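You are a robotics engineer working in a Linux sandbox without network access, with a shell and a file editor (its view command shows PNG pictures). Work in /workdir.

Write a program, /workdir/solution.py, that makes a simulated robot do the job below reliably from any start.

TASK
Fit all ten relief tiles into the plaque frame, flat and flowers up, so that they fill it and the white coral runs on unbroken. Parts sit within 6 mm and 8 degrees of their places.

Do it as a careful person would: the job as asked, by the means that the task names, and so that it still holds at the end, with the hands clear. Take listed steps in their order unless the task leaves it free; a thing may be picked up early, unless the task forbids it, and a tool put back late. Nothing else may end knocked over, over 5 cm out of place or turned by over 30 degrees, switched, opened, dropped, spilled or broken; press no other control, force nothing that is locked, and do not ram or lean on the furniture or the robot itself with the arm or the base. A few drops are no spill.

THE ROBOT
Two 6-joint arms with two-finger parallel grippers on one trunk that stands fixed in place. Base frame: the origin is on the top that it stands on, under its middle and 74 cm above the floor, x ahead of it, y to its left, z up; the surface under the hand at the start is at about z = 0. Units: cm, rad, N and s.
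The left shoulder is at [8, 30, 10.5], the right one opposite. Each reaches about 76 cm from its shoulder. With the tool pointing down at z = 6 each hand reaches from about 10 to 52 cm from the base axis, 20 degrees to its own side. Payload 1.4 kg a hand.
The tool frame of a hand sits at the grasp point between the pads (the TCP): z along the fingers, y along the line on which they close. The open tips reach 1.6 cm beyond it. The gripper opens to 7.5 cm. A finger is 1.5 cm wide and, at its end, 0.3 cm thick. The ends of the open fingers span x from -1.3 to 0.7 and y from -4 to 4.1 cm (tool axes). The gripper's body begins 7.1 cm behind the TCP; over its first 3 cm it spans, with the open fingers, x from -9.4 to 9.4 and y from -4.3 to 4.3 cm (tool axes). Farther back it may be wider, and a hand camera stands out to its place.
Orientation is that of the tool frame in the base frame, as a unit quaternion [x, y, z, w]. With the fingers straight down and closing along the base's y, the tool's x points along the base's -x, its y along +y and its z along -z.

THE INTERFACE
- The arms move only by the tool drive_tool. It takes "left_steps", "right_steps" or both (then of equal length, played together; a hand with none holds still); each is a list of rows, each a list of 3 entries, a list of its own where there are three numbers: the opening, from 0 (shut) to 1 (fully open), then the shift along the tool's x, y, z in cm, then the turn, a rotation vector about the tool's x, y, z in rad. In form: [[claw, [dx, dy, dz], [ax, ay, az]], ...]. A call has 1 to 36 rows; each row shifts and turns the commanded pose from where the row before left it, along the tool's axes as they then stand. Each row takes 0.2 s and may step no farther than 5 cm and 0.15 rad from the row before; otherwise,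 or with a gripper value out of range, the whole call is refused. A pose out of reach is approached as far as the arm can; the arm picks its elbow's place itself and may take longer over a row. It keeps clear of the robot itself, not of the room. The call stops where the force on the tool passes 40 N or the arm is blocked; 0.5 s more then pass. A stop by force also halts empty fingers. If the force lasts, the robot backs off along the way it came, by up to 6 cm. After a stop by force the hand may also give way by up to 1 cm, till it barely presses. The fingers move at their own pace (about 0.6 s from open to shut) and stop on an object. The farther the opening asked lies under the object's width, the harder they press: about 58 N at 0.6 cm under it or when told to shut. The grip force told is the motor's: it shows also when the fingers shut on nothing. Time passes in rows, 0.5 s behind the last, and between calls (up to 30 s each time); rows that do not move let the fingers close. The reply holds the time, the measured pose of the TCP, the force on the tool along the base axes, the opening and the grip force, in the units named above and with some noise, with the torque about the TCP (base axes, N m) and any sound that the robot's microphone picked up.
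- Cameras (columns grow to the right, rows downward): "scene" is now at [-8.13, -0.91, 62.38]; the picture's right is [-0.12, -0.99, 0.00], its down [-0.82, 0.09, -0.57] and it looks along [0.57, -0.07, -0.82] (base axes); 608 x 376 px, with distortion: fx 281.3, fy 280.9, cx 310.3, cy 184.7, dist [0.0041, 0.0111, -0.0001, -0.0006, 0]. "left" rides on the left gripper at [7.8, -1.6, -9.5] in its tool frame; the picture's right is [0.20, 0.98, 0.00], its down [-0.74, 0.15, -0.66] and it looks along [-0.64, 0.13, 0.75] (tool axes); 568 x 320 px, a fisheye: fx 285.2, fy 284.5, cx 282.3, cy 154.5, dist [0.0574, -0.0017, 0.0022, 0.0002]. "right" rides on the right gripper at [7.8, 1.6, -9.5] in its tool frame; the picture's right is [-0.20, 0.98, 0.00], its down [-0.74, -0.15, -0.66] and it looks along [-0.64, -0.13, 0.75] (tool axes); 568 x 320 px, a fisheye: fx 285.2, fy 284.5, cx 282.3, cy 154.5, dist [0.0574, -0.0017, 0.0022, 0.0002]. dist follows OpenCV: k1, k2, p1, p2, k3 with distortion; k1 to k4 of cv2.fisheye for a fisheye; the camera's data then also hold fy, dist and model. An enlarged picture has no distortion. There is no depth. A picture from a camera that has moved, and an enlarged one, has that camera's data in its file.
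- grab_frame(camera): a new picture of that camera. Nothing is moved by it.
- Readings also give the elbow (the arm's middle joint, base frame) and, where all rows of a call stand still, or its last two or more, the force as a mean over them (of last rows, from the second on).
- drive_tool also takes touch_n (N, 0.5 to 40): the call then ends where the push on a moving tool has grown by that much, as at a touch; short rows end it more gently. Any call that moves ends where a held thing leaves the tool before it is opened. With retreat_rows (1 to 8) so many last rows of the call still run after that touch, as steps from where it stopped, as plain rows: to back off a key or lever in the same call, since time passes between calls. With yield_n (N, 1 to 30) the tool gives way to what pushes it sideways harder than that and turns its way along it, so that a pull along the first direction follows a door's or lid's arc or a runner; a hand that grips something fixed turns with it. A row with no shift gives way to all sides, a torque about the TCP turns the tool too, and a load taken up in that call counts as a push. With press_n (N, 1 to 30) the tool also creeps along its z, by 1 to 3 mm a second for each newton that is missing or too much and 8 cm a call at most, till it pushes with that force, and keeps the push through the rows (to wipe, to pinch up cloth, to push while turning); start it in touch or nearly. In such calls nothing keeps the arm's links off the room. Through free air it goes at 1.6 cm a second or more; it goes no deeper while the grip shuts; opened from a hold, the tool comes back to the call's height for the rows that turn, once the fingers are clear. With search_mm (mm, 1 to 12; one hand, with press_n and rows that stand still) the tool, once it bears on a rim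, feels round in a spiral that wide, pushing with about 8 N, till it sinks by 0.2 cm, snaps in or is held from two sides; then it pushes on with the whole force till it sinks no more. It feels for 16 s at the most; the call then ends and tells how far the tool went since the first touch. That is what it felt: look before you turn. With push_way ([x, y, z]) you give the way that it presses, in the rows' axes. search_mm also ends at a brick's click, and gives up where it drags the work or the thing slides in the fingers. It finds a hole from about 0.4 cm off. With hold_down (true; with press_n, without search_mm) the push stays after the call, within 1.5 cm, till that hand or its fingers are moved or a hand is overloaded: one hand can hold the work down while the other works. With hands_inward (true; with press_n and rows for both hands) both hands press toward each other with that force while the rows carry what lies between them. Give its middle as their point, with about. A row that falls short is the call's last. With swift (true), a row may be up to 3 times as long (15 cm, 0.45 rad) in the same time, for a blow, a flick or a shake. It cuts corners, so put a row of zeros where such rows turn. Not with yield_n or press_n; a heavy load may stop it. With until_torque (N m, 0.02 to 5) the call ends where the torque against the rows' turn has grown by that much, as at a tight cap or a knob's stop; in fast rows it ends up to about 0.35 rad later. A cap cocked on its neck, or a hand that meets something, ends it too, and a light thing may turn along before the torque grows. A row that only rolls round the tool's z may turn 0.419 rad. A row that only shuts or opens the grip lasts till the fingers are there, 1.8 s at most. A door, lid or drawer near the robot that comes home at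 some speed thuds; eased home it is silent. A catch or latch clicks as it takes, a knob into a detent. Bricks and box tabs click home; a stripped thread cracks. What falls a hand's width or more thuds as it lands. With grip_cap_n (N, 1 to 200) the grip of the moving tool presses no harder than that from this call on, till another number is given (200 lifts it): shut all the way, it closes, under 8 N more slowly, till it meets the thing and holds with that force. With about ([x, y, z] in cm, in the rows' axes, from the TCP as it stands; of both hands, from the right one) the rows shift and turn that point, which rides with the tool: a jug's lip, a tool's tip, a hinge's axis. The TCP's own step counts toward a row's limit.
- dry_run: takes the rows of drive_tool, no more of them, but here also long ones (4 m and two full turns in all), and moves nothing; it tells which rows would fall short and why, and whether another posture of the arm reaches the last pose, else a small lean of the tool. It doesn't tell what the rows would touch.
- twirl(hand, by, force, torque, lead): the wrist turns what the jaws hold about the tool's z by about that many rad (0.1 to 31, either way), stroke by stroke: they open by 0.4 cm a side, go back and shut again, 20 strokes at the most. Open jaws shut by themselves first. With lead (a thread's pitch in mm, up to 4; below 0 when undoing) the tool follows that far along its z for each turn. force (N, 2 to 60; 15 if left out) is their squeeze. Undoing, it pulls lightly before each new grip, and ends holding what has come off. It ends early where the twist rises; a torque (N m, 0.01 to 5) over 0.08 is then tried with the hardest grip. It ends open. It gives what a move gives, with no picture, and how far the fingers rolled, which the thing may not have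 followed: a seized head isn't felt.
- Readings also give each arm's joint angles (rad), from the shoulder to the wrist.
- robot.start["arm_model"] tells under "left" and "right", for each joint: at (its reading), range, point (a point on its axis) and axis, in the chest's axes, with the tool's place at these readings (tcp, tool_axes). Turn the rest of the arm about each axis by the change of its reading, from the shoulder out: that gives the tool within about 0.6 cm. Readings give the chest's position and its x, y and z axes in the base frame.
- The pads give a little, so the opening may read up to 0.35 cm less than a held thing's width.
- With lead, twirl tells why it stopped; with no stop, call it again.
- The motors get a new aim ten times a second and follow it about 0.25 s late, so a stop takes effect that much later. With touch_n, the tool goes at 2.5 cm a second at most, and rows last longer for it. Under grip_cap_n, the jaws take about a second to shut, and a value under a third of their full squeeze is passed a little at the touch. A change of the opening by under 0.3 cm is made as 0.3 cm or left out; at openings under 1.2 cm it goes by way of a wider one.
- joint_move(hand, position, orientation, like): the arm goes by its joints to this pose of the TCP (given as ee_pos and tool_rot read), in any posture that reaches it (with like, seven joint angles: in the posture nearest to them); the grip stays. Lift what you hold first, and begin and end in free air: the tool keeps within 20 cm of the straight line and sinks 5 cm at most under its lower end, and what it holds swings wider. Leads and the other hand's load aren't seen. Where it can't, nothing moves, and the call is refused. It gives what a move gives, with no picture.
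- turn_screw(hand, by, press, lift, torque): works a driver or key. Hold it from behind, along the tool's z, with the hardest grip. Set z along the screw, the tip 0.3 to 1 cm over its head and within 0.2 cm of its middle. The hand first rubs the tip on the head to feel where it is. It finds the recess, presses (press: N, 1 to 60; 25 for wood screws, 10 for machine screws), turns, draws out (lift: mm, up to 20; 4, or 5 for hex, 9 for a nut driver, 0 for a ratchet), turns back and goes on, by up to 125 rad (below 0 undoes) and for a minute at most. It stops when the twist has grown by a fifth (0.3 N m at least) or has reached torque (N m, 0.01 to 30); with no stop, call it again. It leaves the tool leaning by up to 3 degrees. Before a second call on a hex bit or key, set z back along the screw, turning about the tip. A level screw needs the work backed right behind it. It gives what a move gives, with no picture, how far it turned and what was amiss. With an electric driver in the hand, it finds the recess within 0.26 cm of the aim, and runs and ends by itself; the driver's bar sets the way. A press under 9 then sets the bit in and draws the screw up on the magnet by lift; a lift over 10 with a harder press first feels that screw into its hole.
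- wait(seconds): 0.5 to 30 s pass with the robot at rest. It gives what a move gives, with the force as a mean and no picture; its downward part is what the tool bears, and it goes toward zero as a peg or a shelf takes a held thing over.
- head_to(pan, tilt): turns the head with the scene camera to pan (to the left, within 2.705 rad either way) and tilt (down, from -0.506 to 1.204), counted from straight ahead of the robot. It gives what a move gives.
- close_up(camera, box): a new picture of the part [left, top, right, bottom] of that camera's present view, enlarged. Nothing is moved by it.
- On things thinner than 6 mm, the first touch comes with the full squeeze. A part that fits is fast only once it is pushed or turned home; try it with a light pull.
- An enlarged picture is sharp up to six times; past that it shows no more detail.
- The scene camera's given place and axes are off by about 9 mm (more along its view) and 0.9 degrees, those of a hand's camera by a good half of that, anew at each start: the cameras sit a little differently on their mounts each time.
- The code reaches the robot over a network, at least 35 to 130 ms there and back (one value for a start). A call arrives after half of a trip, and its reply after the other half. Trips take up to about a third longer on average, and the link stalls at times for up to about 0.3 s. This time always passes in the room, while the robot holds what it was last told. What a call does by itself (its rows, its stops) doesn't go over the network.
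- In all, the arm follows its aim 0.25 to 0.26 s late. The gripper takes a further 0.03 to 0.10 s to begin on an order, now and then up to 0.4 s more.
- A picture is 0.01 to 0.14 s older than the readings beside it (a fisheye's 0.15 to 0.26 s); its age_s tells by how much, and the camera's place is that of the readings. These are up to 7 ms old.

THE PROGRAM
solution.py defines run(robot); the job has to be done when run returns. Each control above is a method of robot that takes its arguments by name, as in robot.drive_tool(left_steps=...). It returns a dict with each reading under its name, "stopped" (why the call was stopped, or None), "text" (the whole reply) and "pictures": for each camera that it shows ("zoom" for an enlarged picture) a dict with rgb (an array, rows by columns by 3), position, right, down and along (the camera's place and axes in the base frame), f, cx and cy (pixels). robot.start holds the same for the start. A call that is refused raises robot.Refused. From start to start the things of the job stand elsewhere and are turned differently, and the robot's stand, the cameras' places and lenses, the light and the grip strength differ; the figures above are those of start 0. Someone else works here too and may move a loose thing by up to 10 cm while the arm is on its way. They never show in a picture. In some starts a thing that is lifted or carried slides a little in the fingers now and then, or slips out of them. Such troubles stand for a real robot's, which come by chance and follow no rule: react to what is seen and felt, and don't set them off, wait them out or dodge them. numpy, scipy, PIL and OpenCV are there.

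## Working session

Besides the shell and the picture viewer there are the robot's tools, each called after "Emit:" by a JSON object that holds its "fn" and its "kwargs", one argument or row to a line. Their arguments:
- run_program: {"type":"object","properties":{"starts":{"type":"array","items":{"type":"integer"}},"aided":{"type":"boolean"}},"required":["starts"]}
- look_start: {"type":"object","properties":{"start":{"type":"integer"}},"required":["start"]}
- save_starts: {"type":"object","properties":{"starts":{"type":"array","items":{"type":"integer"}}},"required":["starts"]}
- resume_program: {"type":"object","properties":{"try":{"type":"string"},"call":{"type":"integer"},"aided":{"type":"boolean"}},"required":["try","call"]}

Start 0 reads:
t: 0.0
left_ee_pos: [39.98, 29.77, 11.04]
left_tool_rot: [-0.002, 1.0, -0.002, 0.005]
left_ft_force: [-1.1, 0.6, -0.1]
left_torque: [-0.01, -0.02, -0.04]
left_finger_gap: 7.5
left_grip_force: 0.0
left_joint angles: [0.005, 0.429, 0.0, 1.36, 1.346, 1.567, 0.009]
left_elbow: [19.0, 29.87, 34.51]
right_ee_pos: [20.8, -51.64, 13.14]
right_tool_rot: [0.002, 1.0, -0.003, -0.002]
right_ft_force: [0.5, 0.0, 0.0]
right_torque: [-0.02, 0.02, 0.03]
right_finger_gap: 7.5
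right_grip_force: 0.1
right_joint angles: [-0.841, 0.065, 0.0, 1.735, 1.342, 1.578, -0.838]
right_elbow: [8.51, -32.7, 36.8]
chest position: [0.0, -0.01, 10.5]
chest axes: [[1.0, 0.0, 0.0], [0.0, 1.0, 0.0], [0.0, 0.0, 1.0]]
head pan, tilt: [-0.115, 0.963]
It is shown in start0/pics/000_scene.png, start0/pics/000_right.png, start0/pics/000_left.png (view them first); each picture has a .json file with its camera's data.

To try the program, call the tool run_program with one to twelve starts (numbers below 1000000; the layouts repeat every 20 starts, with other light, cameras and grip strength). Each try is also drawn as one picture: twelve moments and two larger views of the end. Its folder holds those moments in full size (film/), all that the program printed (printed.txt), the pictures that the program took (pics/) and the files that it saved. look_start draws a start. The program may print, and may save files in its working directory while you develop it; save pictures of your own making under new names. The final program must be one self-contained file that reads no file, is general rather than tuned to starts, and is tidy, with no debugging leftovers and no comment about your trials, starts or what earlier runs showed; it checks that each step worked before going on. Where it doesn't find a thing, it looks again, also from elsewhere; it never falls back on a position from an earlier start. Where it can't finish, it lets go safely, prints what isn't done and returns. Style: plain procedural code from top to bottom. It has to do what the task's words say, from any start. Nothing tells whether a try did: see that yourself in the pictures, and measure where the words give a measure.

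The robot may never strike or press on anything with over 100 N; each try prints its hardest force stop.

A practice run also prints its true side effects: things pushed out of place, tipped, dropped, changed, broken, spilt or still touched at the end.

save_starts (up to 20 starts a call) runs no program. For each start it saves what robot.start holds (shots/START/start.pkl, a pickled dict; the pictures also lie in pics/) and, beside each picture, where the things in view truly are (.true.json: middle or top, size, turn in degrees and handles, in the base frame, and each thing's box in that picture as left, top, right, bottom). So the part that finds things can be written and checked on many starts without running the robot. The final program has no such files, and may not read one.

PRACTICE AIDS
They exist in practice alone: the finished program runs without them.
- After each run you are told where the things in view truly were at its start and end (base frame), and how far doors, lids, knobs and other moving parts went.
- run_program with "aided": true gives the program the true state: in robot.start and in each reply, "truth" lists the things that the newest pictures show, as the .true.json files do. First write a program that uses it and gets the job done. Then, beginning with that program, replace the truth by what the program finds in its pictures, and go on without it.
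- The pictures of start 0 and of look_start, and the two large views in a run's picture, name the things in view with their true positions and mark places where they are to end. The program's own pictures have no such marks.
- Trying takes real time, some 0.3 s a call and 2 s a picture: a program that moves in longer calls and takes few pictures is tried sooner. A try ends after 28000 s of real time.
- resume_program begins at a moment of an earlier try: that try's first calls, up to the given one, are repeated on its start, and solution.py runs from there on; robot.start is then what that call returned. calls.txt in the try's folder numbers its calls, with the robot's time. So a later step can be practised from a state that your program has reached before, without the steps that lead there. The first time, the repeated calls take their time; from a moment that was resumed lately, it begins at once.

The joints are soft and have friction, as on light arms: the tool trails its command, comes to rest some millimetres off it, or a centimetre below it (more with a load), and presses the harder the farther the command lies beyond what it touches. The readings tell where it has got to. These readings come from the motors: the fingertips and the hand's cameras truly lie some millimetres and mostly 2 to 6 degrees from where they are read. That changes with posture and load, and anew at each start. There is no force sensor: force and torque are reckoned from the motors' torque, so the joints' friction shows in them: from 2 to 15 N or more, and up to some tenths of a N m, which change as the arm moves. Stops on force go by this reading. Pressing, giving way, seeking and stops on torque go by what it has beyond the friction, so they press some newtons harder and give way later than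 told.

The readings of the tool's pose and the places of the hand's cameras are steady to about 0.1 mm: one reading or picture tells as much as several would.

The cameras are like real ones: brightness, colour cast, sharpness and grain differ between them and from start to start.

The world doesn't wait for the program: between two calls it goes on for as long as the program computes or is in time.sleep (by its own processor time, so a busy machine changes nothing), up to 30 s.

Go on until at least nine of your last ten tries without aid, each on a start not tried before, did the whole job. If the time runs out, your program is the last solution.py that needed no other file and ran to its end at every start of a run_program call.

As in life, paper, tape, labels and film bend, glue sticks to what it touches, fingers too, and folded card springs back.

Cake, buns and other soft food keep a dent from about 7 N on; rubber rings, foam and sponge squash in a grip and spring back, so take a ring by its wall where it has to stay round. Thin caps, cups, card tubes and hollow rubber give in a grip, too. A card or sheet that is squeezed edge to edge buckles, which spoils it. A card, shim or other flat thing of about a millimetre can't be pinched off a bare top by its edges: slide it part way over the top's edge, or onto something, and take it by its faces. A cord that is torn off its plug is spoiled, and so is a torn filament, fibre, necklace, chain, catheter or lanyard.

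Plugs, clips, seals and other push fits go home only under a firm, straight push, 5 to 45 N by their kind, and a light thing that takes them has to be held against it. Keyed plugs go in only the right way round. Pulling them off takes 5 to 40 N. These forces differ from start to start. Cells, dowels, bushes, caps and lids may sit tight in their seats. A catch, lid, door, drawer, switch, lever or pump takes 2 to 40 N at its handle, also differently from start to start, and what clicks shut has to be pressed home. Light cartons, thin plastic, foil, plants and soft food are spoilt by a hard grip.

```bash
cd /workdir; ls -laR . | head -50; cat start0/pics/*.json; nproc; free -g; python3 -V; python3 -c "import cv2, numpy, scipy; print(cv2.__version__, numpy.__version__, scipy.__version__)"
```

```text
.:
total 16
drwxr-xr-x  4 agent agent 4096 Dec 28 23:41 .
drwxr-xr-x 22 root  root  4096 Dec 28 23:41 ..
drwxr-xr-x  2 agent agent 4096 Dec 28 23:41 pics
drwxr-xr-x  3 agent agent 4096 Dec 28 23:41 start0

./pics:
total 8
drwxr-xr-x 2 agent agent 4096 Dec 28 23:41 .
drwxr-xr-x 4 agent agent 4096 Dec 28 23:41 ..

./start0:
total 12
drwxr-xr-x 3 agent agent 4096 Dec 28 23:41 .
drwxr-xr-x 4 agent agent 4096 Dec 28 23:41 ..
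drwxr-xr-x 2 agent agent 4096 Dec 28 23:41 pics

./start0/pics:
total 872
drwxr-xr-x 2 agent agent   4096 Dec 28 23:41 .
drwxr-xr-x 3 agent agent   4096 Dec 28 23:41 ..
-rw-r--r-- 1 agent agent    271 Jan  1  1970 000_left.json
-rw-r--r-- 1 agent agent 264400 Jan  1  1970 000_left.png
-rw-r--r-- 1 agent agent    273 Jan  1  1970 000_right.json
-rw-r--r-- 1 agent agent 242529 Jan  1  1970 000_right.png
-rw-r--r-- 1 agent agent    275 Jan  1  1970 000_scene.json
-rw-r--r-- 1 agent agent 358145 Jan  1  1970 000_scene.png
{"position": [32.22, 28.16, 20.44], "right": [-0.2076, 0.9782, -0.0054], "down": [0.7321, 0.159, 0.6624], "along": [0.6489, 0.1335, -0.7491], "f": 285.2, "cx": 282.3, "cy": 154.5, "fy": 284.5, "dist": [0.0574, -0.0017, 0.0022, 0.0002], "model": "fisheye", "age_s": 0.213}{"position": [13.05, -49.99, 22.72], "right": [0.2057, 0.9786, -0.0065], "down": [0.7407, -0.1513, 0.6546], "along": [0.6395, -0.1394, -0.756], "f": 285.2, "cx": 282.3, "cy": 154.5, "fy": 284.5, "dist": [0.0574, -0.0017, 0.0022, 0.0002], "model": "fisheye", "age_s": 0.204}{"position": [-8.13, -0.91, 62.38], "right": [-0.1152, -0.9933, 0.0], "down": [-0.8159, 0.0946, -0.5704], "along": [0.5666, -0.0657, -0.8214], "f": 281.3, "cx": 310.3, "cy": 184.7, "fy": 280.9, "dist": [0.0041, 0.0111, -0.0001, -0.0006, 0], "model": "radial", "age_s": 0.035}2
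               total        used        free      shared  buff/cache   available
Mem:               3           0           3           0           0           3
Swap:              0           0           0
Python 3.13.15
4.12.0 2.3.5 1.16.1
```

View /workdir/start0/pics/000_scene.png

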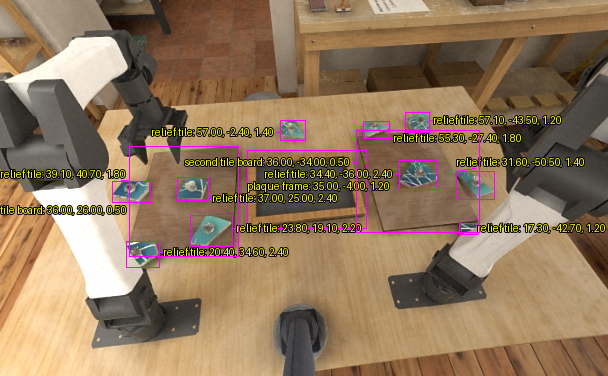

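View /workdir/start0/pics/000_right.png

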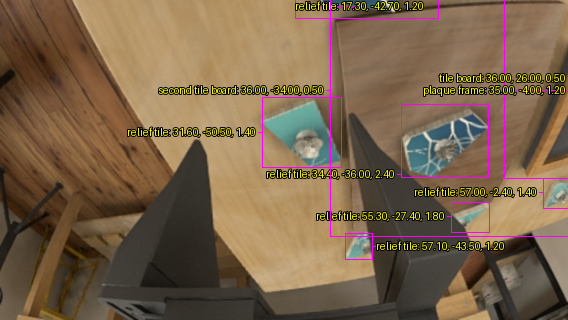

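View /workdir/start0/pics/000_left.png

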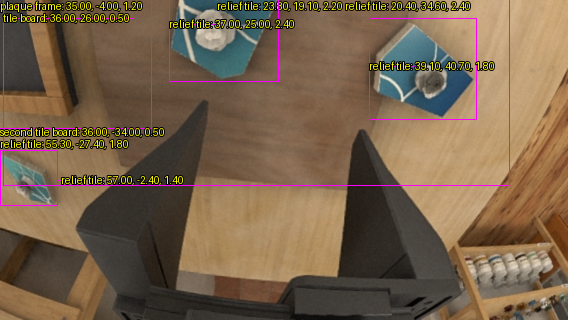

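Emit:
{"fn": "save_starts", "kwargs": {
  "starts": [0,1,2,3,4,5,6,7,8,9,10,11,12,13,14,15,16,17,18,19]
}}

```text
shots/0: start.pkl, pics/000_scene.true.json, pics/000_right.true.json, pics/000_left.true.json
shots/1: start.pkl, pics/000_scene.true.json, pics/000_right.true.json, pics/000_left.true.json
shots/2: start.pkl, pics/000_scene.true.json, pics/000_right.true.json, pics/000_left.true.json
shots/3: start.pkl, pics/000_scene.true.json, pics/000_right.true.json, pics/000_left.true.json
shots/4: start.pkl, pics/000_scene.true.json, pics/000_right.true.json, pics/000_left.true.json
shots/5: start.pkl, pics/000_scene.true.json, pics/000_right.true.json, pics/000_left.true.json
shots/6: start.pkl, pics/000_scene.true.json, pics/000_right.true.json, pics/000_left.true.json
shots/7: start.pkl, pics/000_scene.true.json, pics/000_right.true.json, pics/000_left.true.json
shots/8: start.pkl, pics/000_scene.true.json, pics/000_right.true.json, pics/000_left.true.json
shots/9: start.pkl, pics/000_scene.true.json, pics/000_right.true.json, pics/000_left.true.json
shots/10: start.pkl, pics/000_scene.true.json, pics/000_right.true.json, pics/000_left.true.json
shots/11: start.pkl, pics/000_scene.true.json, pics/000_right.true.json, pics/000_left.true.json
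shots/12: start.pkl, pics/000_scene.true.json, pics/000_right.true.json, pics/000_left.true.json
shots/13: start.pkl, pics/000_scene.true.json, pics/000_right.true.json, pics/000_left.true.json
shots/14: start.pkl, pics/000_scene.true.json, pics/000_right.true.json, pics/000_left.true.json
shots/15: start.pkl, pics/000_scene.true.json, pics/000_right.true.json, pics/000_left.true.json
shots/16: start.pkl, pics/000_scene.true.json, pics/000_right.true.json, pics/000_left.true.json
shots/17: start.pkl, pics/000_scene.true.json, pics/000_right.true.json, pics/000_left.true.json
shots/18: start.pkl, pics/000_scene.true.json, pics/000_right.true.json, pics/000_left.true.json
shots/19: start.pkl, pics/000_scene.true.json, pics/000_right.true.json, pics/000_left.true.json
```

Emit:
{"fn": "look_start", "kwargs": {
  "start": 1
}}

```text
t: 0.0
left_ee_pos: [39.68, 29.78, 13.26]
left_tool_rot: [-0.003, 1.0, -0.002, -0.002]
left_ft_force: [-0.3, 0.0, -0.1]
left_torque: [-0.01, 0.01, 0.01]
left_finger_gap: 7.49
left_grip_force: 0.1
left_joint angles: [0.003, 0.433, 0.0, 1.265, 1.447, 1.567, 0.01]
left_elbow: [19.07, 29.91, 34.49]
right_ee_pos: [39.88, -29.74, 13.07]
right_tool_rot: [0.002, 1.0, 0.002, 0.002]
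right_ft_force: [-0.3, -0.1, -0.4]
right_torque: [0.01, 0.03, -0.01]
right_finger_gap: 7.49
right_grip_force: 0.1
right_joint angles: [0.003, 0.433, 0.0, 1.272, 1.433, 1.567, 0.009]
right_elbow: [19.1, -29.89, 34.5]
chest position: [0.0, -0.01, 10.5]
chest axes: [[1.0, 0.0, 0.0], [0.0, 1.0, 0.0], [0.0, 0.0, 1.0]]
head pan, tilt: [0.021, 0.953]
pictures: runs/002_start1/pics/000_scene.png, runs/002_start1/pics/000_right.png, runs/002_start1/pics/000_left.png
```

```bash
cd /workdir; ls shots/0 shots/0/pics; cat shots/0/pics/000_scene.true.json; echo; python3 -c "
import pickle
s=pickle.load(open('shots/0/start.pkl','rb'))
for k,v in s.items():
    if k=='pictures':
        for c,p in v.items(): print(c,{a:(b if a!='rgb' else b.shape) for a,b in p.items()})
    else: print(k,':',v)
"
```

```text
shots/0:
pics
start.pkl

shots/0/pics:
000_left.json
000_left.png
000_left.true.json
000_right.json
000_right.png
000_right.true.json
000_scene.json
000_scene.png
000_scene.true.json
{"time_s": 0.0, "things": [{"name": "plaque frame", "centre": [35.0, -4.0, 1.2], "size": [29.0, 21.0, 2.3], "yaw": -90.0, "tilt": 0, "foot_top_z": [0.0, 2.3], "box": [247, 150, 366, 228]}, {"name": "relief tile", "centre": [20.4, 34.6, 2.4], "size": [7.3, 7.4, 2.7], "yaw": -155.0, "tilt": 0, "foot_top_z": [1.0, 3.7], "box": [126, 241, 159, 267]}, {"name": "relief tile", "centre": [23.8, 19.1, 2.2], "size": [6.6, 7.8, 2.4], "yaw": -114.0, "tilt": 0, "foot_top_z": [1.0, 3.4], "box": [190, 215, 232, 246]}, {"name": "relief tile", "centre": [37.0, 25.0, 2.4], "size": [8.3, 8.1, 2.8], "yaw": -65.0, "tilt": 0, "foot_top_z": [1.0, 3.8], "box": [177, 177, 208, 200]}, {"name": "relief tile", "centre": [39.1, 40.7, 1.8], "size": [5.7, 8.8, 2.4], "yaw": 157.0, "tilt": 8, "foot_top_z": [0.0, 3.7], "box": [112, 181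, 150, 202]}, {"name": "relief tile", "centre": [57.0, -2.4, 1.4], "size": [7.8, 9.8, 2.8], "yaw": 126.0, "tilt": 0, "foot_top_z": [0.0, 2.8], "box": [280, 120, 305, 140]}, {"name": "relief tile", "centre": [17.3, -42.7, 1.2], "size": [9.6, 6.0, 2.4], "yaw": -74.0, "tilt": 0, "foot_top_z": [0.0, 2.4], "box": [459, 223, 477, 234]}, {"name": "relief tile", "centre": [31.6, -50.5, 1.4], "size": [5.3, 8.5, 2.8], "yaw": 102.0, "tilt": 0, "foot_top_z": [0.0, 2.8], "box": [456, 171, 494, 199]}, {"name": "relief tile", "centre": [34.4, -36.0, 2.4], "size": [7.8, 9.6, 2.7], "yaw": -133.0, "tilt": 0, "foot_top_z": [1.0, 3.7], "box": [399, 160, 437, 189]}, {"name": "relief tile", "centre": [55.3, -27.4, 1.8], "size": [10.4, 5.7, 2.7], "yaw": 117.0, "tilt": 11, "foot_top_z": [-0.6, 4.3], "box": [363, 121, 389, 138]}, {"name": "relief tile", "centre": [57.1, -43.5, 1.2], "size": [7.7, 9.5, 2.4], "yaw": -119.0, "tilt": 0, "foot_top_z": [0.0, 2.4], "box": [405, 112, 429, 132]}, {"name": "tile board", "centre": [36.0, 26.0, 0.5], "size": [24.0, 32.0, 1.0], "yaw": -90.0, "tilt": 0, "foot_top_z": [0.0, 1.0], "box": [129, 146, 238, 256]}, {"name": "second tile board", "centre": [36.0, -34.0, 0.5], "size": [24.0, 32.0, 1.0], "yaw": -90.0, "tilt": 0, "foot_top_z": [0.0, 1.0], "box": [356, 130, 479, 232]}]}
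stopped : None
text : t: 0.0
left_ee_pos: [39.98, 29.77, 11.04]
left_tool_rot: [-0.002, 1.0, -0.002, 0.005]
left_ft_force: [-1.1, 0.6, -0.1]
left_torque: [-0.01, -0.02, -0.04]
left_finger_gap: 7.5
left_grip_force: 0.0
left_joint angles: [0.005, 0.429, 0.0, 1.36, 1.346, 1.567, 0.009]
left_elbow: [19.0, 29.87, 34.51]
right_ee_pos: [20.8, -51.64, 13.14]
right_tool_rot: [0.002, 1.0, -0.003, -0.002]
right_ft_force: [0.5, 0.0, 0.0]
right_torque: [-0.02, 0.02, 0.03]
right_finger_gap: 7.5
right_grip_force: 0.1
right_joint angles: [-0.841, 0.065, 0.0, 1.735, 1.342, 1.578, -0.838]
right_elbow: [8.51, -32.7, 36.8]
chest position: [0.0, -0.01, 10.5]
chest axes: [[1.0, 0.0, 0.0], [0.0, 1.0, 0.0], [0.0, 0.0, 1.0]]
head pan, tilt: [-0.115, 0.963]
t : 0.0
left_ee_pos : [39.98, 29.77, 11.04]
left_tool_rot : [-0.002, 1.0, -0.002, 0.005]
left_ft_force : [-1.1, 0.6, -0.1]
left_torque : [-0.01, -0.02, -0.04]
left_finger_gap : 7.5
left_grip_force : 0.0
left_joint angles : [0.005, 0.429, 0.0, 1.36, 1.346, 1.567, 0.009]
left_elbow : [19.0, 29.87, 34.51]
right_ee_pos : [20.8, -51.64, 13.14]
right_tool_rot : [0.002, 1.0, -0.003, -0.002]
right_ft_force : [0.5, 0.0, 0.0]
right_torque : [-0.02, 0.02, 0.03]
right_finger_gap : 7.5
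right_grip_force : 0.1
right_joint angles : [-0.841, 0.065, 0.0, 1.735, 1.342, 1.578, -0.838]
right_elbow : [8.51, -32.7, 36.8]
chest position : [0.0, -0.01, 10.5]
chest axes : [[1.0, 0.0, 0.0], [0.0, 1.0, 0.0], [0.0, 0.0, 1.0]]
head pan, tilt : [-0.115, 0.963]
scene {'position': array([-8.13, -0.91, 62.38]), 'right': array([-0.1152, -0.9933,  0.    ]), 'down': array([-0.8159,  0.0946, -0.5704]), 'along': array([ 0.5666, -0.0657, -0.8214]), 'f': 281.3, 'cx': 310.3, 'cy': 184.7, 'fy': 280.9, 'dist': array([ 0.0041,  0.0111, -0.0001, -0.0006,  0.    ]), 'model': 'radial', 'age_s': 0.035, 'rgb': (376, 608, 3)}
right {'position': array([ 13.05, -49.99,  22.72]), 'right': array([ 0.2057,  0.9786, -0.0065]), 'down': array([ 0.7407, -0.1513,  0.6546]), 'along': array([ 0.6395, -0.1394, -0.756 ]), 'f': 285.2, 'cx': 282.3, 'cy': 154.5, 'fy': 284.5, 'dist': array([ 0.0574, -0.0017,  0.0022,  0.0002]), 'model': 'fisheye', 'age_s': 0.204, 'rgb': (320, 568, 3)}
left {'position': array([32.22, 28.16, 20.44]), 'right': array([-0.2076,  0.9782, -0.0054]), 'down': array([0.7321, 0.159 , 0.6624]), 'along': array([ 0.6489,  0.1335, -0.7491]), 'f': 285.2, 'cx': 282.3, 'cy': 154.5, 'fy': 284.5, 'dist': array([ 0.0574, -0.0017,  0.0022,  0.0002]), 'model': 'fisheye', 'age_s': 0.213, 'rgb': (320, 568, 3)}
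arm_model : {'left': {'at': [0.00454, 0.42848, 0.0, 1.35944, 1.34495, 1.56696, 0.00838], 'range': [[-2.58309, 3.01942], [-1.53589, 2.05949], [0.0, 0.0], [0.03491, 3.05433], [-1.53589, 1.53589], [0.03491, 3.10669], [-2.05949, 2.05949]], 'point': [[6.0, 30.0, -4.09], [8.0, 29.99, 0.0], [8.0, 29.99, 0.0], [18.97, 29.94, 24.02], [44.19, 29.83, 24.6], [48.2, 29.81, 17.23], [44.28, 29.82, 13.67]], 'axis': [[0.0, 0.0, -1.0], [0.0045, 1.0, 0.0], [0.0, 0.0, 0.0], [0.0045, 1.0, 0.0], [0.0045, 1.0, 0.0], [1.0, -0.0045, 0.0087], [-0.0087, 0.0039, 1.0]], 'slides': [False, False, False, False, False, False, False], 'tcp': [39.99, 29.75, 0.53], 'tool_axes': [[-1.0, -0.004, -0.0087], [-0.0039, 1.0, -0.004], [0.0087, -0.0039, -1.0]]}, 'right': {'at': [-0.84107, 0.06388, 0.0, 1.73503, 1.34129, 1.57778, -0.83723], 'range': [[-2.58309, 3.01942], [-1.53589, 2.05949], [0.0, 0.0], [0.03491, 3.05433], [-1.53589, 1.53589], [0.03491, 3.10669], [-2.05949, 2.05949]], 'point': [[6.0, -30.0, -4.09], [7.34, -31.49, 0.0], [7.34, -31.49, 0.0], [8.46, -32.74, 26.35], [25.27, -51.54, 26.66], [27.91, -54.5, 19.26], [25.26, -51.57, 15.73]], 'axis': [[0.0, 0.0, 1.0], [0.7454, 0.6666, 0.0], [0.0, 0.0, 0.0], [0.7454, 0.6666, 0.0], [0.7454, 0.6666, 0.0], [-0.6666, 0.7454, -0.0015], [-0.0041, -0.0057, -1.0]], 'slides': [False, False, False, False, False, False, False], 'tcp': [20.81, -51.63, 2.65], 'tool_axes': [[-1.0, 0.0039, 0.0041], [0.0039, 1.0, -0.0058], [-0.0041, -0.0057, -1.0]]}}
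```

View /workdir/runs/002_start1/pics/000_scene.png

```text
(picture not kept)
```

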